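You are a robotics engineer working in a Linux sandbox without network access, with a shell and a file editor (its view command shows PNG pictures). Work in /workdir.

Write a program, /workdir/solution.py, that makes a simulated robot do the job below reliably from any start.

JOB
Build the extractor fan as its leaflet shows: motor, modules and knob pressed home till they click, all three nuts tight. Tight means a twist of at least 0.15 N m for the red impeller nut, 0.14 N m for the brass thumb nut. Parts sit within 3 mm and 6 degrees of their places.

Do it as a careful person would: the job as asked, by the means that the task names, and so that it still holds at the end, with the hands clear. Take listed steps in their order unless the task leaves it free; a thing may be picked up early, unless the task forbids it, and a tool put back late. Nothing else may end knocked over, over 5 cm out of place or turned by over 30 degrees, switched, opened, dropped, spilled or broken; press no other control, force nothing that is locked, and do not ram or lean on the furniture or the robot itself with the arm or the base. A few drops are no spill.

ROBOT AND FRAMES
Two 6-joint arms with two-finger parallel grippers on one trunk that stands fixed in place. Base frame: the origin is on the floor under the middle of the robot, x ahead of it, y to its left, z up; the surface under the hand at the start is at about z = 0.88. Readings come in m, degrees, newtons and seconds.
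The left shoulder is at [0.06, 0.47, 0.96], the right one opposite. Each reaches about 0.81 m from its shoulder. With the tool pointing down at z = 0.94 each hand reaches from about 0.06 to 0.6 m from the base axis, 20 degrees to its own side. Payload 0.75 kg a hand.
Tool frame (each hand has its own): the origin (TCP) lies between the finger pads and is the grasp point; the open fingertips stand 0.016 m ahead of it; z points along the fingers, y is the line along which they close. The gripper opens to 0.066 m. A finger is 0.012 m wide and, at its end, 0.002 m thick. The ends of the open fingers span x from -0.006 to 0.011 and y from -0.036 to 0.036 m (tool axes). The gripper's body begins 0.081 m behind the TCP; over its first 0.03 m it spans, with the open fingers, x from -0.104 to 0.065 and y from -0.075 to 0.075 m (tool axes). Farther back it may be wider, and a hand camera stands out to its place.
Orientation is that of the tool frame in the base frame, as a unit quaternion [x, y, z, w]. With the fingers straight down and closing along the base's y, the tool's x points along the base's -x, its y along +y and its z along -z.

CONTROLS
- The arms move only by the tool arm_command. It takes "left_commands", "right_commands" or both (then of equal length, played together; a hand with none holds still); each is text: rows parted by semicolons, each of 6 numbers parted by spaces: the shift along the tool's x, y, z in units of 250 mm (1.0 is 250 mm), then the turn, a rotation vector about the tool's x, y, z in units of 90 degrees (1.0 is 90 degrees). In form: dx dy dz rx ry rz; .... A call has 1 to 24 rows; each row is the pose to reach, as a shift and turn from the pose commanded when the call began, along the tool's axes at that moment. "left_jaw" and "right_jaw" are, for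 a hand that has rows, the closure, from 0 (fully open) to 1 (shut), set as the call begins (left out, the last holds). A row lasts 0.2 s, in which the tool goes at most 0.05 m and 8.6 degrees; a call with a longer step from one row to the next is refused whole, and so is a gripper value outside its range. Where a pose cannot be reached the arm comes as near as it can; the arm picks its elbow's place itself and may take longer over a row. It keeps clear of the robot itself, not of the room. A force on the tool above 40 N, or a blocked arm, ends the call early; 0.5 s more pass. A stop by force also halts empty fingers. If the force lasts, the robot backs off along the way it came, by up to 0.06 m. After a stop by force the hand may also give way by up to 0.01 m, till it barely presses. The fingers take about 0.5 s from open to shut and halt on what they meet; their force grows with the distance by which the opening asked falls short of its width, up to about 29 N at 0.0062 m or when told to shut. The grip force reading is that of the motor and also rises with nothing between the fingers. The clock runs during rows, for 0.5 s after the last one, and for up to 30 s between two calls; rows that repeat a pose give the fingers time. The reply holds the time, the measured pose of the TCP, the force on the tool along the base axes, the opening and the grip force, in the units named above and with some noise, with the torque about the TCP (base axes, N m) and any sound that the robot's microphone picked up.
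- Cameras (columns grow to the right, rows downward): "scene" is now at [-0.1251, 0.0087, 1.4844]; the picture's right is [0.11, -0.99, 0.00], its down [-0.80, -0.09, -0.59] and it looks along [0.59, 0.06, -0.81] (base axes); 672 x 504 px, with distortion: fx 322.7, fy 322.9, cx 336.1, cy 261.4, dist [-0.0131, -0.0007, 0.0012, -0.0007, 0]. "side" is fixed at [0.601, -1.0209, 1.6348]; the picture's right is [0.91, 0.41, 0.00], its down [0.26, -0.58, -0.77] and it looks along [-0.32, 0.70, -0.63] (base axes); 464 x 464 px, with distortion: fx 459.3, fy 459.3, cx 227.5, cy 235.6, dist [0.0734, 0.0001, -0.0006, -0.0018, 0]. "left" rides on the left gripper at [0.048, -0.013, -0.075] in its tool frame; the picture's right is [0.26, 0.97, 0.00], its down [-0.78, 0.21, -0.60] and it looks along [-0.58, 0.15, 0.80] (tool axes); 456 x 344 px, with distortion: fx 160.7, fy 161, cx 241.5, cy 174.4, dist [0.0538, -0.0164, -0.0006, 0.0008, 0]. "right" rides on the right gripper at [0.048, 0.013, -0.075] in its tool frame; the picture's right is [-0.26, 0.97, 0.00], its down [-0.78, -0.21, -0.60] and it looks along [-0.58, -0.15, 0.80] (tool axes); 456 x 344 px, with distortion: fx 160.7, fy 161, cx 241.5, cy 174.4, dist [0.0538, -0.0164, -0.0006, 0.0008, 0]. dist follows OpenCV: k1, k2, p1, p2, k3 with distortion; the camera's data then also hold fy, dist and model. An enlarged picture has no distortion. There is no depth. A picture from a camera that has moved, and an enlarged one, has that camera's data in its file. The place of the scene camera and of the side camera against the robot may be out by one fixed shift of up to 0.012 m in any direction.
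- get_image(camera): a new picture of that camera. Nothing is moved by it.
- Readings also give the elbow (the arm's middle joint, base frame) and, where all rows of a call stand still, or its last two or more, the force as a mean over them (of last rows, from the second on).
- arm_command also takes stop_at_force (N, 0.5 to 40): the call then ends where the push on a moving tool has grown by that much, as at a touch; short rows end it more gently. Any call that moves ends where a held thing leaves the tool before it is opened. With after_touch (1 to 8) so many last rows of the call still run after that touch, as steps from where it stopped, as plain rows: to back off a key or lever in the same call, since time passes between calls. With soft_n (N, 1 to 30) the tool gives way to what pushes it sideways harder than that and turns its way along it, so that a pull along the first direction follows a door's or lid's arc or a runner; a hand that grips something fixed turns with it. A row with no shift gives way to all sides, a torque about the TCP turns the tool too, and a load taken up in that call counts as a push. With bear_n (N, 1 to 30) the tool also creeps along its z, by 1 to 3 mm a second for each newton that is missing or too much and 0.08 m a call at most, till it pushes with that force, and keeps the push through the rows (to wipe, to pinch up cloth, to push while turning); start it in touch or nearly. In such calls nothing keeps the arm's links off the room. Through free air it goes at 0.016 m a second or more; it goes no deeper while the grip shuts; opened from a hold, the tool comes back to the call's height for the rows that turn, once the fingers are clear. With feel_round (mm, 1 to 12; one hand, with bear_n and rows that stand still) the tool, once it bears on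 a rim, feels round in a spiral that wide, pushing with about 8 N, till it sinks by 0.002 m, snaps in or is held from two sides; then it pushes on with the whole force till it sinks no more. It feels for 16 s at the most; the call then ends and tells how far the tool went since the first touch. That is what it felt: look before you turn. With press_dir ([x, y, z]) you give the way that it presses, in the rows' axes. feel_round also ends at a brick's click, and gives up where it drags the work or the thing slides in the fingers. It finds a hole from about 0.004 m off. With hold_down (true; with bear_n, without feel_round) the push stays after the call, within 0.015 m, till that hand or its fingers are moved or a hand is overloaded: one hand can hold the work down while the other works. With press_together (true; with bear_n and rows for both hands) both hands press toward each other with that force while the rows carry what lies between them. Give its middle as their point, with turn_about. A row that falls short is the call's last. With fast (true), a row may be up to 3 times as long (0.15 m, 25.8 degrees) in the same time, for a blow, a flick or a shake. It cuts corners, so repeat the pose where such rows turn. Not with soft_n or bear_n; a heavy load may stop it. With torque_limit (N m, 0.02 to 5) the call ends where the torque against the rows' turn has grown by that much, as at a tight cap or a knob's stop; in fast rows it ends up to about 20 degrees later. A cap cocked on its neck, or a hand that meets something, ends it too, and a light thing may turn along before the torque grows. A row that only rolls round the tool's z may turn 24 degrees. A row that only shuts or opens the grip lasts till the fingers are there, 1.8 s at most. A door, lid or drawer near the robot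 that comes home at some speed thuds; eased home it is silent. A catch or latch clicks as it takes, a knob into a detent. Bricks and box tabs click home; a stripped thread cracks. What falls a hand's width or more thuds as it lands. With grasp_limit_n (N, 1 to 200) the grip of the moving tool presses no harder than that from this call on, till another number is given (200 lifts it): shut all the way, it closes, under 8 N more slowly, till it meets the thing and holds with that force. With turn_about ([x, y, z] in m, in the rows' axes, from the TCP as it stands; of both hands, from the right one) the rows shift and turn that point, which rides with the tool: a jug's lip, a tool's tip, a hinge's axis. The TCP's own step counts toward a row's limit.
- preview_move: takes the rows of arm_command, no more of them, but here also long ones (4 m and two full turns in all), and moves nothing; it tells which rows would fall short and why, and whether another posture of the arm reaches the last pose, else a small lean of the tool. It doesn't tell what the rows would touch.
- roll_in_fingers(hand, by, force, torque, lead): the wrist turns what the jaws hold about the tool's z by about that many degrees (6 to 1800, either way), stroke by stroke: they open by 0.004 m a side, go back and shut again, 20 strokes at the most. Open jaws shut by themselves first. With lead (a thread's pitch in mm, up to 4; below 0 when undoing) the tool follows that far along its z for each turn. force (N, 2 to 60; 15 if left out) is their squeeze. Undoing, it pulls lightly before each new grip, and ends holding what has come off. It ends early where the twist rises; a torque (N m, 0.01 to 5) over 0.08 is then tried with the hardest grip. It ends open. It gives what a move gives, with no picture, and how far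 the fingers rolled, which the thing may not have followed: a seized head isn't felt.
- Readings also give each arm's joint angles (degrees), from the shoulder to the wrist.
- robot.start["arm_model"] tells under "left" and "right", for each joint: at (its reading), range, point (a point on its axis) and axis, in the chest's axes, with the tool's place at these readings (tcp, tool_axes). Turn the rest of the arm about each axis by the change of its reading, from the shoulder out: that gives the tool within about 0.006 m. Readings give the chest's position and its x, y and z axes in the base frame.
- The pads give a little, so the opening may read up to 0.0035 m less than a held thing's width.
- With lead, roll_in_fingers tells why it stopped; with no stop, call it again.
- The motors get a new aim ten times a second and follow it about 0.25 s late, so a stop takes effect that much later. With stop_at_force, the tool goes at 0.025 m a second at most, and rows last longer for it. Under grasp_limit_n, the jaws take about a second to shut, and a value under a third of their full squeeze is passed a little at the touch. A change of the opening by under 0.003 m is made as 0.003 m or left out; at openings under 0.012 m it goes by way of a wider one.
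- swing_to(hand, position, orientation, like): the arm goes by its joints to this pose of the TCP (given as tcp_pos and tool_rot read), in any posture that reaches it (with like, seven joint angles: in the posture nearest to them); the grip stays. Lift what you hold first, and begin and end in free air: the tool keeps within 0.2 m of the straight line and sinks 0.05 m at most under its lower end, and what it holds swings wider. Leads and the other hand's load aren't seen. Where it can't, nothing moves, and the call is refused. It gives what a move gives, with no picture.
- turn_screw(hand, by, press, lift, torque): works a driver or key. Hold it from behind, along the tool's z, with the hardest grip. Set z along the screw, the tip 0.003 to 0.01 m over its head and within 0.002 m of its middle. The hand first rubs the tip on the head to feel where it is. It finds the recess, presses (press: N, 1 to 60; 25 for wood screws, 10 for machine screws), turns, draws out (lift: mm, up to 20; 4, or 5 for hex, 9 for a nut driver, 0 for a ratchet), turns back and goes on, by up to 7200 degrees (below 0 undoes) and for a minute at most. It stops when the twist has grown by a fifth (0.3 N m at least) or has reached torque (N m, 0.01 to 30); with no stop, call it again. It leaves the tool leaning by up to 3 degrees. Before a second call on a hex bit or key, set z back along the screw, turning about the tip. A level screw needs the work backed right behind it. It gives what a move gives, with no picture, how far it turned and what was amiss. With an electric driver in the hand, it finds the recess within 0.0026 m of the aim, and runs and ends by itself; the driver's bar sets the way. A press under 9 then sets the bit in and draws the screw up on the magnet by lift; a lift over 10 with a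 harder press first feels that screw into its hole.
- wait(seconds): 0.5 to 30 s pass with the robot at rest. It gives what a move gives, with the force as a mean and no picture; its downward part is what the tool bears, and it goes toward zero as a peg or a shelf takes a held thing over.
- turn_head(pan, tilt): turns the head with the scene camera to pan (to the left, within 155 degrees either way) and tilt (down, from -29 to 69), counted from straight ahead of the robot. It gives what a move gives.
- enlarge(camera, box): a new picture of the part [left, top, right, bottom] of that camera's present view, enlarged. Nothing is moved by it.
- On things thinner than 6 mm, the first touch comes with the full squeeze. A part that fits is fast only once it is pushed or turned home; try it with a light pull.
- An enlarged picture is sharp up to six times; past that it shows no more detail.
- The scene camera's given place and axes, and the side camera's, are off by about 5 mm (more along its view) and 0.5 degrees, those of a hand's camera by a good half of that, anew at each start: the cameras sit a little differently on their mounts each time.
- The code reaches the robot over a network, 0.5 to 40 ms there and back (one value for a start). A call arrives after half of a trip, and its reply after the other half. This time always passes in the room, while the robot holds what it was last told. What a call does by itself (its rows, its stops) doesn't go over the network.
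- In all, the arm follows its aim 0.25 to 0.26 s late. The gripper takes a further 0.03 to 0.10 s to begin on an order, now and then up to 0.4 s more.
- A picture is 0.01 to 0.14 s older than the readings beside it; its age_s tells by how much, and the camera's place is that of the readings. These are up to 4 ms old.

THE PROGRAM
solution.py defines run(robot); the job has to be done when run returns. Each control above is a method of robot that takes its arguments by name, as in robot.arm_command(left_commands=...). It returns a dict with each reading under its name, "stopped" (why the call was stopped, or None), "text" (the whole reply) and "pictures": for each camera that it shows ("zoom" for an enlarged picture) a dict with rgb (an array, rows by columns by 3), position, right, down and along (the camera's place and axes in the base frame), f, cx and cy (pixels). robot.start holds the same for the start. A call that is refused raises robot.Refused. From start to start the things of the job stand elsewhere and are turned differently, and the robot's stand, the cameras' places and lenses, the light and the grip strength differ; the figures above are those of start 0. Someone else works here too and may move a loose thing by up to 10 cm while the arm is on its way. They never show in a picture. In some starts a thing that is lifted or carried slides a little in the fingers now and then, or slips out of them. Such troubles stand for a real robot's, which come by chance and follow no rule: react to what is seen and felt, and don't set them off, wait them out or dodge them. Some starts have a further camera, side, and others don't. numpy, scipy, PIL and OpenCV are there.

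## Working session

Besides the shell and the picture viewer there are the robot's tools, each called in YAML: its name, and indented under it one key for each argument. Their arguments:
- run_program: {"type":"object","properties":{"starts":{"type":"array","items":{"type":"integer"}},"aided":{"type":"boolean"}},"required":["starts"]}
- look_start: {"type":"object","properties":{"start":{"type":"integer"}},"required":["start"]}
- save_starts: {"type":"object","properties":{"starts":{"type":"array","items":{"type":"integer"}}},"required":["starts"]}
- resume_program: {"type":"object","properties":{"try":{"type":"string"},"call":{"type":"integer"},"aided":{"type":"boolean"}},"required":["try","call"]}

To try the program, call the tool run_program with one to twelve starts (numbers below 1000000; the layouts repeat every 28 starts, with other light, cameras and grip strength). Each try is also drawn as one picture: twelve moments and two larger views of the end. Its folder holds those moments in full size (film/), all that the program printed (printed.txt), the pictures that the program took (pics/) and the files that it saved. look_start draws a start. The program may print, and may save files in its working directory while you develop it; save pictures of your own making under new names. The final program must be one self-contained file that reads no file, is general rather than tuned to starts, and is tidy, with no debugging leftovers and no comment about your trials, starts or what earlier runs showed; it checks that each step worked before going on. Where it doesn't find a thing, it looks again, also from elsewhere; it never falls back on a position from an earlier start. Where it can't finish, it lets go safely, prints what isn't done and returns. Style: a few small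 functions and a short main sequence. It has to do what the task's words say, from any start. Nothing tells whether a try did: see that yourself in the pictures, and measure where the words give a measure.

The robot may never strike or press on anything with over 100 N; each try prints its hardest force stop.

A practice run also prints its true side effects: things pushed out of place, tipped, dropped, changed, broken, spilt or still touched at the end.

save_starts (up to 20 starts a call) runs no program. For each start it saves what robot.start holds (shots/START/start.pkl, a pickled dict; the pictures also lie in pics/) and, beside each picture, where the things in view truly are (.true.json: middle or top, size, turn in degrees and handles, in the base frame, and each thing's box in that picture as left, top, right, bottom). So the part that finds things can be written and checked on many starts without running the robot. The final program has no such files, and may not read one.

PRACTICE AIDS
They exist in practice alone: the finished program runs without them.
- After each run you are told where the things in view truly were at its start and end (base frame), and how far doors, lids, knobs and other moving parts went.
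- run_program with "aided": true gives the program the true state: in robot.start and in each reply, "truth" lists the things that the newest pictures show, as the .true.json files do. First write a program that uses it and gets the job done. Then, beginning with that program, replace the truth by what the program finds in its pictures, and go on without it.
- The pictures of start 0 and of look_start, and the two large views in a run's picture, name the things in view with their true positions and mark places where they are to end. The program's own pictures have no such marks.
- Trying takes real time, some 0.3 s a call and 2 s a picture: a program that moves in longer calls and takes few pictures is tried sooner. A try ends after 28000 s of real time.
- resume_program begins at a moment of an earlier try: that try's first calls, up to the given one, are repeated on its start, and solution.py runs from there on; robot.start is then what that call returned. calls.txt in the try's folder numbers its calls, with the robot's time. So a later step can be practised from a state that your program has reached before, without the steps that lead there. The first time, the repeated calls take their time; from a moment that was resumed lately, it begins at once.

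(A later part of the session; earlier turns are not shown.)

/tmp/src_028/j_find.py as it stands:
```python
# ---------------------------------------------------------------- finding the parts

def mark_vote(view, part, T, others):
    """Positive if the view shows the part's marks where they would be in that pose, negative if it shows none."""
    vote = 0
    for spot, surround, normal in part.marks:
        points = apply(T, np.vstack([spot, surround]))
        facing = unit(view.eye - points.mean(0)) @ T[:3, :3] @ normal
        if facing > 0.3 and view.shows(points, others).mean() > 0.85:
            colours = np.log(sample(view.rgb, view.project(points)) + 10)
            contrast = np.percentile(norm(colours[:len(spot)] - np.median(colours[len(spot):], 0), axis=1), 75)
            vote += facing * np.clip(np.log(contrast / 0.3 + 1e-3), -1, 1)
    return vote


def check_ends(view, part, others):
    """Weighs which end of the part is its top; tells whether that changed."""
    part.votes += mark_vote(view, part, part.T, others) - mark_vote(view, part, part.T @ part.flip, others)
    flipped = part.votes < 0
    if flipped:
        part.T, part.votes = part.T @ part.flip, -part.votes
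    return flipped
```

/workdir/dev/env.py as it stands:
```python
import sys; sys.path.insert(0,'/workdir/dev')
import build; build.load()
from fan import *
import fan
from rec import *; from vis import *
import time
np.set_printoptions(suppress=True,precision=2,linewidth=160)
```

```bash
cd /workdir && cat src/j_find.py
```

```text
# ---------------------------------------------------------------- finding the parts

def grid(xs, ys, z=0):
    return np.stack(np.broadcast_arrays(xs[:, None], ys, z), -1)


FOUND, SURE = 0.35, 0.41
STEP = 3 * MM
SOCKETS = Shape().box(17.5, 12.5, FLOOR, 11, GREEN_SOCKET, wall=3).box(17.5, 12.5, FLOOR, 11, BLUE_SOCKET, wall=3)
SPOTS = grid(np.arange(-0.15, 0.3, STEP), np.arange(-0.44, 0.5, STEP))


def wooden(view, points, share):
    """Which points show the board, given that it is the warmest thing among them and takes up at least that share."""
    warmth = view.tones(points) @ [1, -1, 0]
    return abs(warmth - np.quantile(warmth, 1 - share / 2)) < 0.1


def take_tint(rig, lens, view):
    """Notes the board's colour as a camera shows it."""
    points = apply(rig.board, grid(np.linspace(-0.1, 0.1, 30), np.linspace(-0.36, 0.36, 90), MM).reshape(-1, 3))
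    points = points[view.shows(points, rig.others())]
    lens.tint = np.median(view.tones(points[wooden(view, points, 0.4)]), 0)


def find_board(rig):
    """Finds the board as a warm-coloured oblong, and then by its edges."""
    view, cell, guesses = rig.view(), 4 * MM, []
    for yaw in range(-12, 13):
        points = grid(np.arange(0.1, 0.72, cell), np.arange(-0.75, 0.65, cell), BOARD) @ rot(Z * yaw).T
        wood = wooden(view, points, 0.1).astype(float)
        inner, whole, outer = (cv2.boxFilter(wood, -1, (191 + k, 57 + k), normalize=False) for k in (-6, 0, 6))
        contrast = (2 * whole - inner - outer) / (6 * (191 + 57))
        k = np.unravel_index(contrast.argmax(), contrast.shape)
        guesses.append((contrast[k], pose(rot(Z * yaw), points[k] + 3 * MM * X)))
    contrast, T = max(guesses, key=lambda guess: guess[0])
    fit = register([view], BOARD_SHAPE, T, leeway(0.4 * Z, np.array([1.5, 2.5, 0])))
    if contrast < 0.25 or fit.score < 0.3:
        rig.call("turn_head", pan=0, tilt=48)
        rig.lenses["scene"] = View(rig.picture("scene", None))
        raise Trouble("the board is not to be seen")
    rig.board = fit.T
    take_tint(rig, rig.lenses["scene"], view)
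    find_leaflet(rig, view)


def find_leaflet(rig, view):
    """Finds where the white leaflet begins, which leans back at the board's right end."""
    ys = np.arange(-0.385, -0.52, -2 * MM)
    edges = np.linspace([-0.093, 0, 0], [0.027, 0, 0.208], 40) + ys[:, None, None] * Y
    brightness = view.tones(apply(rig.board, edges))[..., 2]
    rise = np.clip(brightness[3:] - brightness[:-3], 0, 0.5).mean(1)
    rig.leaflet = rig.board @ shift(Y * ys[np.argmax(rise > 0.8 * rise.max()) + 1])


def coloured(rig, view, part, points):
    """From 0 to 1, how well each point shows the part's colour, unless a known thing of that colour accounts for it."""
    like = view.likeness(points, part.colour)
    if part.name == "brass nut":
        like = np.maximum(like, 0.6 * (view.tones(points)[..., 2] > np.log(250)))
    alike = [(other.shape, other.T) for other in (rig.housing, *rig.parts)
             if other is not part and other.T is not None and norm(np.subtract(other.colour[0], part.colour[0])[:2]) < 0.2]
    if part is not rig.housing and not rig.cover.mounted:
        alike.append((SOCKETS, rig.housing.T))
    likely = like > 0.1
    if likely.any() and part is not rig.housing:
        like[likely] *= view.shows(view.ground(view.project(points[likely]), COUNTER), alike, 1.5 * MM)
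    return like


def patches(rig, views, part):
    """Points where the views show a patch of the part's colour and size, the best ones first."""
    points = apply(rig.board, SPOTS + min(part.skin[:, 2].mean(), 0.03) * Z)
    share = np.max([coloured(rig, view, part, points) for view in views], 0)
    share *= np.where((abs(SPOTS[..., :2]) < [0.115, 0.385]).all(2), 1, 0.5)
    width = part.skin.std(0).mean() * 0.85 / STEP
    patch = ndimage.gaussian_filter(share, width, mode="nearest") - ndimage.gaussian_filter(share, 2 * width, mode="nearest")
    peaks = (patch == ndimage.maximum_filter(patch, int(5 * width))) & (patch > 0.015)
    return points[peaks][np.argsort(-patch[peaks])]


def hiding(rig, part, T):
    """What may hide a part at T. The housing takes along what is mounted on it."""
    riding = rig.mounted if part is rig.housing else []
    return rig.others(part, *riding) + [(each.shape, T @ each.home) for each in riding]


def surroundings(part, centre, room):
    return centre + (part.radius + room) * np.vstack([np.eye(3), -np.eye(3)])


def colour_match(rig, view, part, T, others):
    """How much of the part's surface in that pose shows its colour."""
    points = apply(T, part.skin[::len(part.skin) // 400 + 1])
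    points = points[view.shows(points + unit(view.eye - points) * 1.5 * MM, [(part.shape, T)])]
    seen = view.shows(points, others)
    if not seen.any():
        return 0
    at_home = part is not rig.housing and part.sits_in(rig.housing, T)
    like = view.likeness(points, part.colour) if at_home else coloured(rig, view, part, points)
    return like[seen].sum() / ((seen.sum() + len(seen)) / 2)


def edge_match(view, part, T, others):
    """How well the picture's edges follow the part's outline, in all of its directions."""
    points, along = view.outline(part.shape, T)
    clear = view.shows(apply(T, points), others, MM)
    if clear.sum() < 10:
        return 0
    uv, normals = view.trace(points[clear], along[clear], T)
    gap, weight = view.nearest_edges(uv, normals, 2)
    cell = 1.5 * MM * view.scale(T[:3, 3])
    _, which, crowd = np.unique(np.round(uv / cell), axis=0, return_inverse=True, return_counts=True)
    ways = np.array([toward(a)[:2] for a in range(0, 180, 30)])
    shares = (normals @ ways.T) ** 8 / crowd[which.ravel(), None]
    hits = (weight * np.exp(-(gap / 1.6) ** 2)) @ shares / (shares.sum(0) + 0.02 * shares.sum())
    return np.exp(np.log(hits + 0.01).mean())


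def merit(rig, view, part, T):
    """How well the view bears out that the part is at T."""
    others = hiding(rig, part, T)
    return edge_match(view, part, T, others) * colour_match(rig, view, part, T, others) ** 0.2


def grounded(terrain, view, part, T):
    """The pose, moved along the camera's line of sight till it rests on what is there."""
    ray = apply(T, part.middle) - view.eye
    poses = np.tile(T, (125, 1, 1))
    poses[:, :3, 3] += np.outer(np.arange(95, -30, -1) * MM + BOARD - apply(T, part.shape.corners)[:, 2].min(), ray / ray[2])
    lack = terrain.lack(poses, part.coarse, BARE)
    return poses[max(np.flatnonzero((lack < 0.5 * MM) & (np.maximum.accumulate(lack) < part.radius)), default=95)]


def seated(rig, view, part, point):
    """If the point is near the part's place in the housing, the poses there that fit the view."""
    home = None if part is rig.housing else rig.housing.T @ part.home
    if home is None or norm(np.cross(unit(point - view.eye), apply(home, part.middle) - point)) > 0.025:
        return []
    spread = leeway(np.array([1, 1, 6]), np.array([3, 3, 0.7]))
    return [register([view], part.shape, home @ pose(rot(Z * spin)), spread, others=rig.others(part), keep=1).T
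            for spin in (range(0, 51, 10) if part.name == "impeller" else [0])]


def recognise(rig, view, part, point):
    """The pose near a point that explains the view best, however the part stands or lies, after its merit."""
    terrain, guesses = Terrain(rig, part, *(each for each in rig.parts if part is rig.housing or not each.mounted)), []
    wide = leeway(0, np.array([1, 1, 0]) * min(0.3 * part.radius / MM, 25))
    for turn in part.stances():
        T = grounded(terrain, view, part, pose(turn, point - turn @ part.skin.mean(0)))
        search = Search(view, part.shape, T, wide, point, hiding(rig, part, T))
        if len(search.uv) > 10:
            z, step = search.shifts(1)
            T = nudged(T, point, wide @ (z[0] @ search.basis))
            guesses.append((search.scores(z, 0.6 * step + 0.4)[0] + coloured(rig, view, part, apply(T, part.coarse)).mean(), T))
    tilt = 0 if part is rig.housing else 8 if part.radius < 0.05 else 3
    spread = leeway(np.array([tilt, tilt, 6]), np.array([2, 2, 0]) + 0.04 * part.radius / MM)
    found = seated(rig, view, part, point)
    for _, T in sorted(guesses, key=lambda guess: -guess[0])[:8]:
        for share in (1, 0.4):
            T = grounded(terrain, view, part, T)
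            T = register([view], part.shape, T, spread * share, others=hiding(rig, part, T), keep=1).T
        found.append(T)
    return max(((merit(rig, view, part, T), T) for T in found), key=lambda each: each[0], default=(0, None))


def mark_vote(view, part, T, others):
    """Positive if the view shows the part's marks where they would be in that pose, negative if it shows none."""
    vote = 0
    for spot, surround, normal in part.marks:
        points = apply(T, np.vstack([spot, surround]))
        facing = unit(view.eye - points.mean(0)) @ T[:3, :3] @ normal
        if facing > 0.3 and view.shows(points, others).mean() > 0.85:
            colours = np.log(sample(view.rgb, view.project(points)) + 10)
            lighter = colours[:len(spot)] - np.median(colours[len(spot):], 0)
            contrast = np.percentile(norm(np.minimum(lighter, 0) if normal[2] < 0 else lighter, axis=1), 75)
            vote += facing * np.clip(np.log(contrast / 0.3 + 1e-3), -1, 1)
    return vote


def check_ends(view, part, others):
    """Weighs which end of the part is its top; tells whether that changed."""
    part.votes += mark_vote(view, part, part.T, others) - mark_vote(view, part, part.T @ part.flip, others)
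    flipped = part.votes < 0
    if flipped:
        part.T, part.votes = part.T @ part.flip, -part.votes
    return flipped


def locate(rig, look, views, part):
    """Looks closer at the likeliest patches in some views till one is the part. Tells whether one was."""
    best = (0, None, None)
    for point in patches(rig, views, part)[:6]:
        if best[0] < SURE:
            view = look(surroundings(part, point, 12 * MM))
            best = max(best, (*recognise(rig, view, part, point), view), key=lambda each: each[0])
    if best[0] > FOUND and part is rig.housing:
        rig.move_housing(pose(rot(Z * heading(best[1][:3, 0])), best[2].ground(best[2].project(best[1][:3, 3]), BOARD)[0]))
    elif best[0] > FOUND:
        part.T, part.votes = best[1], 0
        check_ends(best[2], part, rig.others(part))
    return best[0] > FOUND


def overview(rig):
    """Enlarged views of the head's camera that cover the board and what is round it."""
    return [rig.view(apply(rig.board, strip.reshape(-1, 3))) for strip in np.array_split(SPOTS[::21], 3, axis=1)]


def find_housing(rig):
    if rig.housing.T is not None:
        rig.doubt_housing(2, 3)
        if rig.sight_housing([rig.view(rig.housing.corners)]) is not None:
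            return
    if locate(rig, rig.view, overview(rig), rig.housing):
        rig.doubt_housing(2, 20)
        if rig.sight_housing([rig.view(rig.housing.corners)]) is not None:
            return
    raise Trouble("the housing is not to be seen")


def has_moved(rig, part):
    """Whether the head's camera shows that a part is no longer where it was."""
    others = rig.others(part)
    if rig.lenses["scene"].shows(apply(part.T, part.coarse), others).mean() < 0.6:
        return False
    view = rig.view(surroundings(part, part.centre, 12 * MM))
    return merit(rig, view, part, register([view], part.shape, part.T, leeway(2, 2), others=others).T) < FOUND - 0.03


def survey(rig):
    """Checks with the head's camera where the housing and the loose parts are."""
    park(rig)
    find_housing(rig)
    lost = [part for part in rig.parts if not part.mounted and (part.T is None or has_moved(rig, part))]
    for part in lost:
        part.T = None
    views = overview(rig) if lost else []
    for part in sorted(lost, key=lambda part: -part.radius):
        locate(rig, rig.view, views, part)


def look_from_above(rig, terrain, points, distances, facing=0 * Z):
    """Takes a hand to where its camera sees most of some points, if it can from along that axis. Gives its arm."""
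    best, target = (-np.inf, None, None), points.mean(0)
    for arm in rig.arms:
        poses = vantages(arm, target, distances)
        poses = poses[Terrain(rig).admits(shift(-0.02 * Z) @ poses, WIDEST, WIDE)]
        eyes = (poses @ arm.mount)[:, :3, 3]
        worth = (terrain.in_sight(points, eyes).mean(1) + np.minimum(abs(unit(eyes - target) @ facing), 0.55)
                 - norm(eyes - target, axis=1) - abs(arm.chain.joints(poses) - arm.q).max(1) / 400
                 - norm(target - arm.chain.shoulder))
        if worth.max(initial=-np.inf) > best[0]:
            best = worth.max(), arm, poses[worth.argmax()]
    if best[1] is None:
        raise Trouble("no hand can look there")
    park(rig, best[1])
    travel(*best[1:], gap=WIDEST)
    return best[1]


def seek(rig, parts):
    """Looks for parts with the hands' cameras, first where the head's camera can't see."""
    terrain = Terrain(rig)
    points = apply(rig.board, SPOTS[7:-38:6, 10:-30:6] + 12 * MM * Z).reshape(-1, 3)
    points = points[terrain.in_sight(points, 9 * Z[None])[0]]
    doubt = np.where(terrain.in_sight(points, rig.lenses["scene"].eye[None])[0], 0.15, 1)
    near = norm(points[:, None] - points, axis=2) < 0.07
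    for _ in range(8):
        if all(part.T is not None for part in parts):
            return
        chosen = near[(near @ doubt).argmax()]
        with suppress(Trouble):
            arm = look_from_above(rig, terrain, points[chosen & (doubt > 0.9 * doubt[chosen].mean())], (0.13, 0.18))
            view = arm.view()
            for part in parts:
                if part.T is None:
                    locate(rig, arm.view, [view], part)
            doubt[terrain.in_sight(points, view.eye[None])[0] & view.shows(points) & (norm(points - view.eye, axis=1) < 0.3)] *= 0.1
        doubt[chosen] *= 0.3


def inspect(rig, part):
    """Makes sure from above how a part lies, and whether it sits in its place."""
    distances = np.array([0.07, 0.1, 0.14]) + part.radius
    facing = part.T[:3, :3] @ part.marks[0][2] if part.marks else 0 * Z
    points = apply(part.T, part.coarse[::len(part.coarse) // 60 + 1])
    arm = look_from_above(rig, Terrain(rig, part), points, distances, facing)
    if norm((rig.housing.T @ part.home - part.T)[:2, 3]) < 0.02 and part is not rig.cover:
        rig.doubt_housing(2, 4)
        rig.sight_housing([arm.view(rig.housing.corners)], arm)
    view = arm.view(surroundings(part, part.centre, 15 * MM))
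    T = register([view], part.shape, part.T, leeway(4, np.array([3, 3, 0.7])), others=rig.others(part)).T
    worth = merit(rig, view, part, T)
    afresh = recognise(rig, view, part, points.mean(0))
    if afresh[0] > worth + 0.02:
        (worth, T), part.votes = afresh, 0
    if worth < FOUND - 0.03:
        part.T, part.mounted = None, False
        raise Trouble(f"the {part.name} is not to be seen")
    part.T = T
    check_ends(view, part, rig.others(part))
    part.mounted = part.fixing != "click" and part.sits_in(rig.housing, T)
```

```bash
cd /workdir && cat src/c_parts.py; ls runs/049_start25 runs/049_start25/pics 2>/dev/null | head -20; ls data data/cks
```

```text
# ---------------------------------------------------------------- the fan's parts and the gripper

SEAT, STUDS = (-27, 0), ((75, 50), (-75, -50))
GREEN_SOCKET, BLUE_SOCKET, ROUND_SOCKET = (47, 40), (60, -2), (58, -43)
FLOOR, WALL = 4, 26
WIDEST = 0.066
DOWN = np.diag([-1.0, 1, -1])
FINGERTIP, TIP_EDGES = 15.9, (-1.8, 8.55)
PAD_MIDDLE = 3.4


def housing_shape():
    s = Shape(2.5).slab(87, 62, 0, FLOOR).box(90, 65, 0, WALL, wall=3, inner_foot=False).rectangle(87, 62, FLOOR, side=-1)
    for at in (GREEN_SOCKET, BLUE_SOCKET):
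        s.box(17.5, 12.5, FLOOR, 11, at, wall=3)
    s.tube(26.5, FLOOR, 11, SEAT, hole=22.5).tube(13.2, FLOOR, 11, ROUND_SOCKET, hole=10.6)
    for at in STUDS:
        s.tube(5, FLOOR, 33, at).tube(2.8, 33, 91, at, rims=(1,))
    return s


def impeller_shape():
    s = Shape().tube(15.7, 0, 28, hole=4.2, rims=(1,))
    blade = np.array([[x, y, 8.3 + 0.4 * y] for x, y in ((13, -4.9), (41.2, -14.7), (41.2, 14.4), (13, 4.8))])
    for k in range(7):
        corners = blade @ rot(Z * k * 360 / 7).T
        s.block(np.vstack([corners - 1.2 * Z, corners]), [(4, 5), (5, 6), (6, 7)])
    return s


def motor_shape():
    s = Shape(1.5).tube(22, 0.4, 21.9).tube(21, 21.9, 23, rims=(1,), sides=False).tube(3.5, 23, 61.5)
    return s.circle(22.1, 7.8).circle(22.1, 16.7).circle(17.85, 23).circle(19.05, 23)


def cover_shape(s, z):
    """Adds the cover to a shape, with its rim at that height."""
    s.box(90, 65, z, z + 53).tube(19, z + 53, z + 67, SEAT, rims=(1,))
    for k, r in enumerate((44.4, 37.6, 34.2, 30.6, 26.8, 23.3)):
        s.circle(r, z + 53, SEAT, (-1) ** (k + 1))
    for at in STUDS:
        s.circle(3.5, z + 53, at, -1)
    return s.circle(4.1, z + 53, BLUE_SOCKET, -1)


def brass_nut_shape():
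    return Shape(1).tube(11, 0.5, 12.2, hole=3.3, rims=(0,)).tube(10.3, 12.2, 13, hole=3.3, rims=(1,), sides=False)


def cap_shape(r, height):
    return Shape(1).tube(r, 0, height - 1.5, rims=(0,)).tube(0.93 * r, height - 1.5, height, rims=(1,), sides=False)


def capacitor_shape():
    s = Shape(1.5).tube(8.9, 0, 1, rims=(0,), sides=False).tube(10, 1, 41)
    return s.tube(8.9, 41, 42, rims=(1,), sides=False).circle(7.1, 42.1)


def end_mark(z, inner, outer):
    """Points on a spot in the middle of an end face, points round that spot, and the way that they face.

    A spot on the underside is a hole."""
    ring = np.array([toward(a) for a in range(0, 360, 30)])
    return [((np.vstack([ring * inner, ring * inner / 2]) + z * Z) * MM, (ring * outer + z * Z) * MM, Z if z else -Z)]


def label_marks():
    band = np.array([[x, 0, z] for x in range(-10, 11) for z in (34, 35, 36, 37)]) * MM
    return [(band + 9 * MM * side, band + 9 * MM * (side - Z), side) for side in (Y, -Y)]


def finger_sections(gap, side):
    """The corners of a finger's cross-sections, from its tip to the gripper's body."""
    sections = ((FINGERTIP, *TIP_EDGES, 0, 0.62), (-34.6, -19.6, 18.9, 5, 22.2), (-50, -24, 30, 6, 29), (-81, -24, 31, 8, 30))
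    return np.array([[[x, side * (gap / MM / 2 + u), z] for x, u in ((a, near), (b, near), (b, far), (a, far))]
                     for z, a, b, near, far in sections])


def finger_shape(gap, pieces=(0, 1, 2)):
    s = Shape(1.5)
    for side in (-1, 1):
        sections = finger_sections(gap, side)
        for k in pieces:
            s.block(np.vstack(sections[k:k + 2]), [(0, 1), (0, 4), (2, 6)] if k == 0 else [])
    return s


def tip_on(point, turn):
    """The pose of the tool, turned so, that has the lower corner of the fingertips on a point."""
    return pose(turn, point - min((turn @ [x, 0, FINGERTIP] * MM for x in TIP_EDGES), key=lambda tip: tip[2]))


@cache
def gripper_points(gap):
    """Points on the fingers' front halves, and on the rest of the hand with its cameras."""
    body = finger_shape(gap, (1,)).slab(33, 75, -112, -81).slab(38, 23, -130, -84, (-70, 0))
    body.slab(17, 28, -98, -73, (50, 0)).slab(36, 36, -235, -215)
    return finger_shape(gap, (0,)).skin(4), body.skin(9)


# Colours against the board's, in logarithms: red over green, blue over green, brightness. Each with its spread.
COLOURS = {
    "white": ((-0.145, 0.25, 0.05), (0.04, 0.05, 0.3)), "grey": ((-0.145, 0.27, -0.57), (0.05, 0.07, 0.22)),
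    "steel": ((-0.11, 0.23, -0.85), (0.07, 0.1, 0.27)), "black": ((-0.15, 0.29, -1.3), (0.07, 0.1, 0.32)),
    "red": ((0.9, 0.22, -0.25), (0.3, 0.2, 0.5)), "green": ((-0.62, -0.19, -0.4), (0.2, 0.15, 0.5)),
    "yellow": ((0, -0.68, 0), (0.07, 0.24, 0.45)), "blue": ((-0.55, 0.72, -0.4), (0.15, 0.2, 0.5)),
    "brass": ((0.13, -0.57, -0.45), (0.12, 0.24, 0.6))}


class Part:
    """A part of the fan: its shape, its place in the housing, how it is gripped, and where it is.

    It looks the same after each of so many folds of a turn. Its marks tell one end from the other.
    To press it home, the fingers straddle whatever stands out of its top."""

    def __init__(self, name, colour, shape, grips, home=(0, 0, 0), depth=0, fixing=None, folds=24, top=0, straddle=0, marks=()):
        self.name, self.colour, self.shape, self.grips, self.marks = name, COLOURS[colour], shape, grips, marks
        self.home, self.depth = shift(np.array(home) * MM), depth * MM
        self.fixing, self.top, self.straddle = fixing, top * MM, straddle * MM
        self.round, self.spins = folds > 2, np.array([pose(rot(Z * k * 360 / folds)) for k in range(folds)])
        self.skin, self.coarse = shape.skin(1.8), shape.skin(8)
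        self.middle = (shape.corners.min(0) + shape.corners.max(0)) / 2
        self.radius = norm(shape.corners - self.middle, axis=1).max()
        self.flip = turn_about(self.middle, 180 * X)
        self.T, self.votes, self.mounted, self.done = None, 0, False, False

    @property
    def centre(self):
        return apply(self.T, self.middle)

    @property
    def corners(self):
        return apply(self.T, self.shape.corners)

    @property
    def summit(self):
        return np.array([*self.centre[:2], self.corners[:, 2].max()])

    def stances(self):
        """The ways in which it may be turned: upright, and if it is small, propped on an edge or lying."""
        spins = range(0, 51, 13) if self.name == "impeller" else [0] if self.round else range(0, 360 // len(self.spins), 10)
        if self.radius < 0.02:
            tilts = ((32, 360, 36), (62, 360, 45), (90, 180, 20))
        elif self.radius < 0.03:
            tilts = ((35, 360, 45), (68, 360, 24), (90, 180, 15))
        else:
            tilts = ((20, 360, 60), (90, 360, 15), (112, 360, 24)) * (self.fixing == "click")
        return [rot(Z * spin) for spin in spins] + [rot(Z * a) @ rot(X * tilt) @ rot(Z * spin) for tilt, end, step in tilts
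                                                    for a in range(0, end, step) for spin in (0, 90)[:2 - self.round]]

    def resting(self, turn, point):
        """The pose in which the part, turned so, rests on the level of a point with its middle above it."""
        corners = (self.shape.corners - self.middle) @ turn.T
        return pose(turn, point - turn @ self.middle - Z * corners[:, 2].min())

    def unspun(self, T):
        """The same pose, with a round part turned about its axis so that its y is level."""
        up = T[2, :3]
        return T @ pose(rot(Z * heading(up))) if self.round and up[2] < 0.995 else T

    def aligned(self, T, like):
        """The same pose, with the part turned about its axis to be most like another pose."""
        if self.round:
            return pose(rot(swing(like[:3, 2], T[:3, 2])) @ like[:3, :3], T[:3, 3])
        return max(T @ self.spins, key=lambda spun: spun[:3, 0] @ like[:3, 0])

    def sits_in(self, housing, T):
        """Whether that pose is the part's place in the housing; a nut may still be up on its thread."""
        off = inv(housing.T @ self.home) @ self.aligned(T, housing.T @ self.home)
        return norm(off[:2, 3]) < 4 * MM and norm(rotvec(off)) < 9 and off[2, 3] < 3.5 * MM + self.depth * (self.fixing == "thread")


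class Grip:
    """A pose of the tool in a part's frame: the pads lie on a point, and the tool leans from the part's axis."""

    DEPTH = 11

    def __init__(self, point, direction, width, lean, pad=PAD_MIDDLE, roll=0):
        self.point, self.width, self.lean = np.array(point) * MM, width * MM, abs(roll) or lean
        self.opening, self.ajar = self.width + 16 * MM, self.width + 7 * MM
        turn = rot(Z * direction) @ rot(X * roll) @ rot(Y * lean) @ DOWN
        self.T = pose(turn, self.point - turn @ [pad, 0, self.DEPTH + 2 * bool(roll)] * MM)

    def at(self, T):
        """This grip as it really came out."""
        grip = copy(self)
        grip.T = T
        return grip


SLIGHT, STEEP, FROM_BEHIND = (0, 12, 24, 34), (40, 46, 54), (70, 90, 110, 128)


def leaning(point, direction, width, leans=SLIGHT):
    return [Grip(point, direction, width, lean) for lean in sorted({*leans, *(-lean for lean in leans)})]


def side_grips(widths, high, middle, low, length=None):
    """Grips for a part that may stand, lie or be upside down; widths go round it in quarter turns."""
    grips, long = [], high - middle > 5
    for k, width in enumerate(widths):
        grips += leaning((0, 0, high), 90 * k, width, SLIGHT + STEEP)
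        grips += leaning((0, 0, middle), 90 * k, width, (SLIGHT + STEEP) * long + FROM_BEHIND)
        grips += leaning((0, 0, low), 90 * k, width, (78, 90, 102) * long + (134, 146))
        grips += leaning((0, 0, high), 90 * k, width, (78, 90, 102) * long)
        if length:
            leans = (0, 12, -12, 25, -25, 40, -40) if len(widths) > 1 else (0,)
            grips += [Grip((0, 0, length / 2), 90 * k, length, lean, pad, roll)
                      for lean in leans for roll in (90, -90) for pad in ((-1, 8) if long else (PAD_MIDDLE,))]
    return grips


def nut_grips(width, height):
    """The first one has the nut on the tool's axis, for turning it."""
    others = [grip for grip in side_grips([width], 0.63 * height, 0.5 * height, 0.4 * height, height) if grip.lean]
    return [Grip((0, 0, 0.63 * height), 0, width, 0, pad=0), *others]


def hub_grips(z):
    return [grip for direction in range(0, 360, 20) for grip in leaning((*SEAT, z + 60), direction, 38)]


def open_housing():
    walls = [((x, y, 20), 0) for x in (-45, 0, 45) for y in (-63.5, 63.5)]
    walls += [((x, y, 20), 90) for x in (-88.5, 88.5) for y in (-25, 0, 25)]
    grips = [grip for point, a in walls for flip in (0, 180) for grip in leaning(point, a + flip, 3)]
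    return Part("housing", "white", housing_shape(), grips, folds=1)


def closed_housing():
    return Part("housing", "white", cover_shape(housing_shape(), WALL), hub_grips(WALL), folds=1)


def fan_parts():
    """The parts, in the order in which they go on."""
    ring = Shape(3).tube(52, 0, 47.6, hole=48.7)
    humidity = Shape(1.5).bevelled(14, 9, 43, 0.7)
    timer = Shape(1.5).bevelled(14, 9, 58.3, 0.7).tube(3, 58.3, 85)
    return [
        Part("duct ring", "grey", ring, leaning((0, 50.4, 37), 0, 3.3), (*SEAT, FLOOR), 13),
        Part("motor", "steel", motor_shape(), side_grips([44], 15, 12, 9), (*SEAT, FLOOR), 7, "click", top=23, straddle=22),
        Part("impeller", "black", impeller_shape(), leaning((0, 0, 22), 0, 31.5), (*SEAT, 28), 38),
        Part("red nut", "red", cap_shape(12.05, 14.8), nut_grips(24, 14.8), (*SEAT, 56), 9, "thread", marks=end_mark(0, 2.4, 8)),
        Part("humidity module", "green", humidity, side_grips([18, 28], 33, 23, 10, 43), (*GREEN_SOCKET, FLOOR), 7, "click", 2, 43,
             marks=label_marks()),
        Part("capacitor", "yellow", capacitor_shape(), side_grips([20], 33, 23, 10, 42), (*ROUND_SOCKET, FLOOR), 7, "click", top=42,
             marks=end_mark(42, 5, 8)),
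        Part("timer module", "blue", timer, side_grips([18, 28], 48, 34, 12), (*BLUE_SOCKET, FLOOR), 7, "click", 2, 58, 10),
        Part("cover", "white", cover_shape(Shape(3), 0), hub_grips(0), (0, 0, WALL), 16, folds=1),
        *(Part("brass nut", "brass", brass_nut_shape(), nut_grips(22, 13), (*at, 79), 12, "thread") for at in STUDS),
        Part("knob", "blue", cap_shape(9.05, 14), side_grips([18], 8.8, 7, 5.5, 14), (*BLUE_SOCKET, 80), 9, "click", top=14,
             marks=end_mark(0, 2, 6))]


runs/049_start25:
calls.txt
ck_0053.pkl
film
film.png
log.pkl
log.txt
pics
printed.txt
solution.py

runs/049_start25/pics:
000_left.json
000_left.png
000_right.json
000_right.png
000_scene.json
000_scene.png
000_side.json
000_side.png
data:
boards.pkl
cks
gapviews.pkl
mosaic28.pkl
mosaic29.pkl
mosaic30.pkl
mosaic31.pkl
mosaic32.pkl
mosaic33.pkl
mosaic34.pkl
mosaic36.pkl
mosaic37.pkl
mosaic38.pkl
mosaic39.pkl
mosaic40.pkl
mosaic41.pkl
ref28.pkl
ref29.pkl
ref30.pkl
ref31.pkl
ref32.pkl
ref33.pkl
ref34.pkl
ref36.pkl
ref37.pkl
ref38.pkl
ref39.pkl
ref40.pkl
ref41.pkl
src_039
src_044
src_048

data/cks:
imp20.pkl
ready14.pkl
ready15.pkl
ready16.pkl
ready17.pkl
ready18.pkl
ready19.pkl
ready20.pkl
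ready21.pkl
ready22.pkl
ready23.pkl
ready24.pkl
ready25.pkl
ready26.pkl
ready27.pkl
```

```bash
cd /workdir && cat runs/049_start20/solution.py; cut -c1-170 runs/049_start25/log.txt | tail -50; ls runs/049_start25/pics | wc -l; cat dev/pics.py dev/tr.py dev/top.py
```

```text
exec(open('/workdir/dev/env.py').read())
import shim
def run(robot):
    b=fan.build_on
    def only(rig,part):
        fan.survey(rig)
        if part.T is None or not fan.plan_drag(rig,part): return
        fan.inspect(rig,part)
        for k in range(3):
            move=fan.plan_drag(rig,part)
            if move is None: break
            shim.log('#%d drag'%shim.num(rig),part.name,shim.mm(move[3]));fan.drag(*move);move[0].view();fan.inspect(rig,part)
        fan.shift_part(*fan.plan_move(rig,part,part.centre,0.04))
    def job(rig,part):
        if part.radius<0.02 and (part.T is None or fan.plan_drag(rig,part)): only(rig,part)
    fan.build_on=job;fan.secure=lambda rig:0
    shim.whole(robot,tries=3)
#53 57 locate True capacitor [ 426 -143  900] up [0.91 0.42 0.01] v0.0 err [2 7 1] t90
#53 57 get_ready DONE  real 101 cpu 24
#53 57 build_on DONE duct ring real 101 cpu 24
#53 57 build_on DONE motor real 101 cpu 24
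#53 57 build_on DONE impeller real 101 cpu 24
#53 57 build_on DONE red nut real 101 cpu 24
#53 57 build_on DONE humidity module real 101 cpu 24
#53 57 build_on DONE capacitor real 101 cpu 24
#53 57 build_on DONE timer module real 101 cpu 24
#53 57 build_on DONE cover real 101 cpu 24
#53 57 build_on DONE brass nut real 101 cpu 24
#53 57 build_on DONE brass nut real 101 cpu 24
   housing None 0.73 n=1438 [-0. -0.  0.] mm [0. 0. 0.] deg
#67 69 look_from_above right at [ 232 -492  889] q [ 26. -38. 143. -20.  76.   9.]
   rec knob 0.56
#68 69 inspect knob [ 231 -494  890] up [ 0.39 -0.25 -0.89] v1.0 err [3 2 0] t151 m0 [0.51 0.56]
#68 drag knob [ 1.6 48.   0. ]
#70 75 look_at r knob 0.42 c0.25 n=53 at [ 231.4 -492.9  891.9] up [ 0.35 -0.21 -0.91]
   settle [-0.3  1.7 -0.3] in 1
#76 85 look_from_above right at [ 233 -445  890] q [ 41. -38. 143. -21.  77. -22.]
   rec knob 0.03
#77 85 TROUBLE inspect the knob is not to be seen 0.45
PRINT the knob is not to be seen; trying again
   housing None 0.73 n=1438 [ 0. -0.  0.] mm [-0.  0. -0.] deg
   rec knob 0.55
#95 90 locate True knob [ 232 -495  887] up [ 0.03 -0.1  -0.99] v0.8 err [3 5 0] t180
#96 97 look_from_above right at [ 232 -495  886] q [ 25. -38. 144. -20.  76.   8.]
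   rec knob 0.39
#97 97 inspect knob [ 231 -494  888] up [-0.04  0.01 -1.  ] v1.6 err [3 6 1] t180 m0 [0.55 0.39]
#97 drag knob [ 1.3 48.   0. ]
#99 103 look_at r knob 0.63 c0.18 n=55 at [ 232.2 -494.4  887.7] up [-0.    0.03 -1.  ]
   settle [1.2 0.3 0.7] in 1
#105 112 look_from_above right at [ 233 -446  886] q [ 41. -38. 144. -21.  76. -51.]
   rec knob 0.02
#106 112 TROUBLE inspect the knob is not to be seen 0.22
PRINT the knob is not to be seen; trying again
   housing None 0.73 n=1438 [-0.  0. -0.] mm [0. 0. 0.] deg
   rec knob 0.56
#124 118 locate True knob [ 233 -493  887] up [ 0.04 -0.09 -1.  ] v0.8 err [3 4 1] t180
#125 125 look_from_above right at [ 233 -493  886] q [ 26. -37. 144. -20.  75.   9.]
   rec knob 0.41
#126 125 inspect knob [ 232 -492  888] up [-0.04  0.01 -1.  ] v1.6 err [3 5 2] t180 m0 [0.57 0.41]
#126 drag knob [ 0.9 48.   0. ]
#128 131 look_at r knob 0.54 c0.53 n=69 at [ 232.3 -491.8  886.8] up [-0.03  0.12 -0.99]
   settle [0.2 0.6 0.7] in 1
#134 141 look_from_above right at [ 233 -443  885] q [ 42. -38. 144. -21.  76. -81.]
   rec knob 0.04
#135 141 TROUBLE inspect the knob is not to be seen 0.21
PRINT the knob is not to be seen
PRINT Not done: duct ring, motor, impeller, red nut, humidity module, capacitor, timer module, cover, brass nut, brass nut, knob
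196
"pics.py RUN_START call.. : sheet of the pictures taken at (or just before) these calls; w=300 c=4 set width and columns"
import sys;exec(open('/workdir/dev/env.py').read())
import rec
os.path.exists('/tmp/m.png') and os.remove('/tmp/m.png')
ims=[];lab=[];w=330;c=3
for a in sys.argv[1:]:
    if '=' in a: exec(a);continue
    if '_' in a: d=f'/workdir/runs/{a}';sh={n:f for n,f,*_ in rec.shots(d)};continue
    n=max(k for k in sh if k<=int(a))
    im=cv2.imread(sh[n])[...,::-1];k=w/im.shape[1];ims.append(cv2.resize(np.clip(im*1.3,0,255).astype(np.uint8),None,fx=k,fy=k,interpolation=cv2.INTER_AREA));lab.append(n)
sheet(ims,c,labels=lab)
"tr.py RUN part a b : true poses after the arm calls"
import sys;exec(open('/workdir/dev/env.py').read())
import rec
d,L=rec.load(f'/workdir/runs/{sys.argv[1]}')
for n,name,kw,r,t in L:
    if name[0]=='a' and int(sys.argv[3])<=n<=int(sys.argv[4]):
        s='left' if 'left_commands' in kw else 'right'
        print(n,*['%s y%d t%d'%((np.array(t['centre'])*1e3).astype(int),t['yaw'],t['tilt']) for w in sys.argv[2].split(',') for t in r.get('truth',[]) if w in t['name']],'F',np.round(r[s+'_wrist_force']).astype(int),r[s+'_moment'],'g%.1f'%(r[s+'_finger_gap']*1e3),*[l for l in r['text'].splitlines() if l.startswith('heard')])
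import sys;exec(open('/workdir/dev/env.py').read())
from shim import *
import json
def truth(s):
    out=[]
    for f in sorted(glob.glob(f'/workdir/shots/{s}/pics/*.true.json')):
        j=json.load(open(f));j=j['things'] if isinstance(j,dict) else j
        for t in j:
            if not any(t['name']==u['name'] and norm(np.subtract(t['centre'],u['centre']))<.002 for u in out): out.append(t)
    return out
def fake(s):
    class R: pass
    r=R();r.start=pickle.load(open(f'/workdir/shots/{s}/start.pkl','rb'));r.start['truth']=truth(s);r.n=0
    rig=Rig(r);from_truth(rig);return rig
COL={'duct ring':(150,150,150),'motor':(200,200,255),'impeller':(70,70,70),'red nut':(255,0,0),'humidity module':(0,200,0),'capacitor':(255,255,0),'timer module':(0,80,255),'cover':(230,230,200),'brass nut':(200,150,0),'knob':(0,200,255),'housing':(255,255,255)}
def top(rig,k=620):
    im=np.zeros((int(.36*k),int(.84*k),3),np.uint8);b=rig.board[:3,3]
    px=lambda p:np.column_stack([(b[1]+.42-p[...,1])*k,(b[0]+.2-p[...,0])*k]).astype(np.int32)
    cv2.fillConvexPoly(im,px(apply(rig.board,np.array([[.11,.38,0],[-.11,.38,0],[-.11,-.38,0],[.11,-.38,0]]))),(70,45,25))
    for p in (rig.housing,*rig.parts):
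        if p.T is None: continue
        h=cv2.convexHull(px(p.corners))
        cv2.polylines(im,[h],True,COL[p.name]) if p is rig.housing else cv2.fillConvexPoly(im,h,COL[p.name])
    for at,r in ((SEAT,.024),(STUDS[0],.005),(STUDS[1],.005)): cv2.circle(im,tuple(px(apply(rig.housing.T,np.array([[*at,0]])*MM))[0]),int(r*k),(255,255,255))
    for a in rig.arms:
        for r,c in((.535,(0,255,0)),(.64,(255,0,255))): cv2.circle(im,tuple(px(a.chain.shoulder[None])[0]),int(r*k),c)
    return im
if __name__=='__main__':
    S=[int(a) for a in sys.argv[1:]];sheet([top(fake(s)) for s in S],2,labels=S)
```

View /workdir/runs/049_start25/film.png

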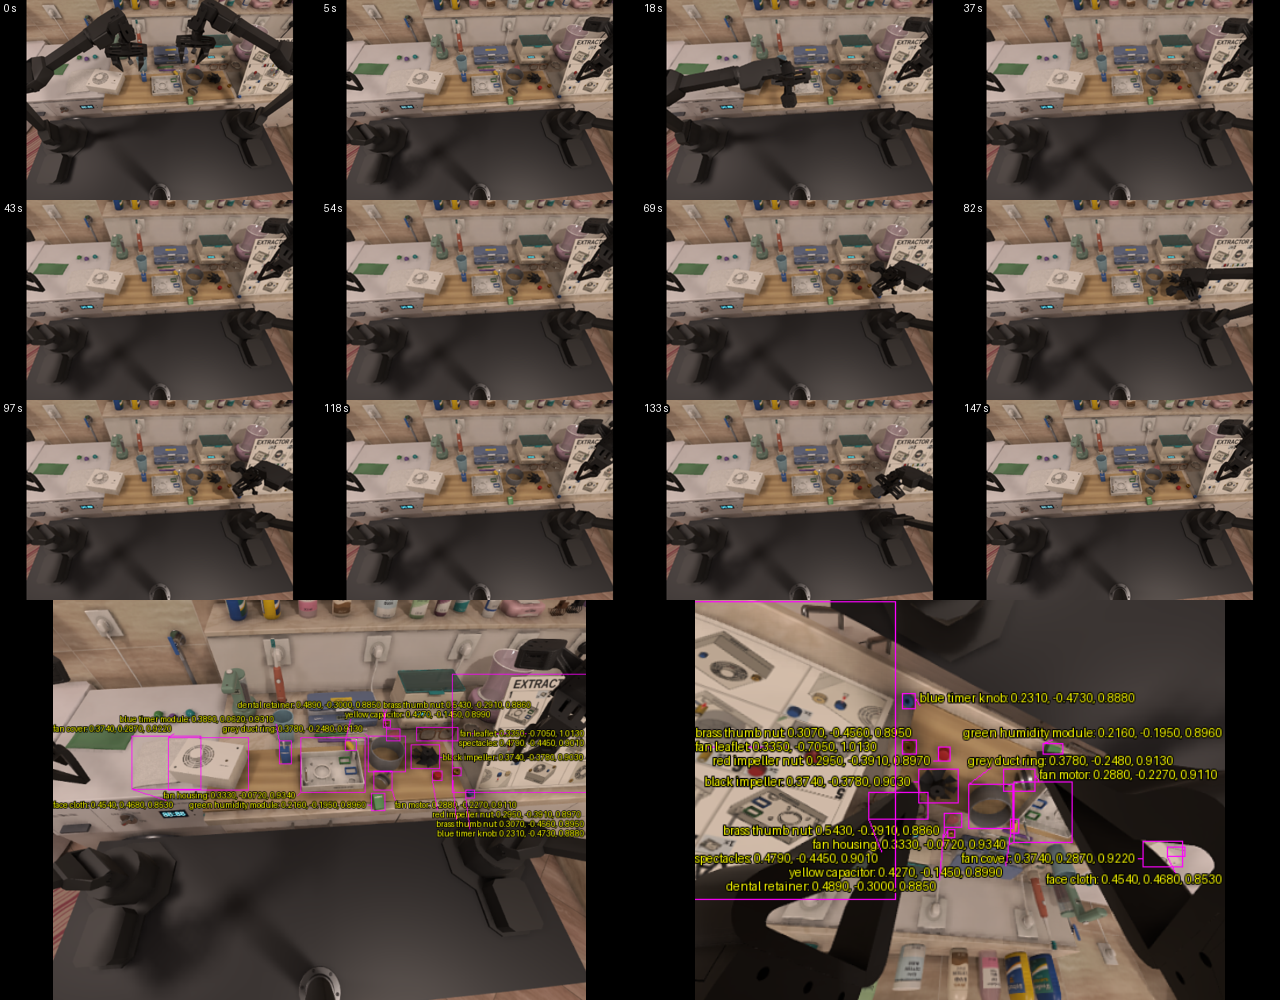

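```bash
cd /workdir && python dev/pics.py w=420 c=3 049_start25 68 70 75 97 104 133 && python dev/tr.py 049_start25 knob 66 135 | cut -c1-140
```

```text
67 [ 228 -497  890] y-162 t151 F [-1  2  9] [-0.09, 0.34, -0.16] g65.9
69 [ 228 -497  890] y-162 t151 F [2 1 7] [-0.17, 0.23, -0.18] g0.0
71 [ 228 -497  890] y-162 t151 F [1 3 7] [-0.13, 0.19, -0.23] g0.0
72 [ 229 -498  890] y-163 t159 F [1 3 8] [-0.19, 0.17, -0.18] g0.0
73 [ 229 -500  888] y-116 t180 F [-7 -9 -2] [0.25, -0.17, 0.23] g0.0
74 [ 229 -500  888] y-116 t180 F [  0  -2 -10] [0.25, -0.25, 0.19] g0.0
76 [ 229 -500  888] y-116 t180 F [8 6 6] [-0.29, 0.18, -0.11] g65.9
78 [ 229 -500  888] y-116 t180 F [ 1 -4 -7] [-0.14, -0.23, 0.03] g65.9
79 [ 229 -500  888] y-116 t180 F [8 6 5] [-0.27, 0.19, -0.15] g65.9
80 [ 229 -500  888] y-116 t180 F [ -6  -3 -14] [0.17, -0.37, 0.05] g65.9
96 [ 229 -500  888] y-116 t180 F [-2  3  8] [-0.09, 0.31, -0.14] g65.9
98 [ 229 -500  888] y-116 t180 F [1 1 8] [-0.17, 0.25, -0.13] g0.0
100 [ 229 -500  888] y-116 t180 F [0 2 8] [-0.14, 0.26, -0.25] g0.0
101 [ 230 -500  888] y-117 t172 F [-3  1 26] [-0.2, 0.37, -0.29] g0.0
102 [ 230 -498  887] y-113 t180 F [ -6 -10   2] [0.11, -0.11, 0.14] g0.0
103 [ 230 -498  887] y-113 t180 F [  2  -2 -10] [0.18, -0.22, 0.12] g0.0
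105 [ 230 -498  887] y-113 t180 F [  2   0 -10] [0.16, -0.27, 0.19] g65.9
107 [ 230 -498  887] y-113 t180 F [ 1 -3 -7] [-0.13, -0.28, 0.02] g65.9
108 [ 230 -498  887] y-113 t180 F [  2   0 -10] [0.19, -0.28, 0.15] g65.9
109 [ 230 -498  887] y-113 t180 F [ -6  -3 -14] [0.15, -0.31, 0.01] g65.9
125 [ 230 -498  887] y-113 t180 F [-1  2  9] [-0.11, 0.32, -0.14] g65.9
127 [ 230 -498  887] y-113 t180 F [-1  3  7] [-0.08, 0.31, -0.1] g0.0
129 [ 230 -498  887] y-113 t180 F [0 2 8] [-0.05, 0.3, -0.16] g0.0
130 [ 231 -499  889] y-116 t166 F [ 2 -3 26] [0.01, 0.28, -0.16] g0.0
131 [ 233 -471  889] y-124 t161 F [-5 -6  8] [-0.37, 0.18, -0.07] g0.0
132 [ 231 -473  888] y-131 t180 F [  2  -1 -12] [0.13, -0.33, 0.12] g0.0
134 [ 231 -473  888] y-131 t180 F [ 3 -2 -9] [0.31, -0.12, 0.14] g65.9
```

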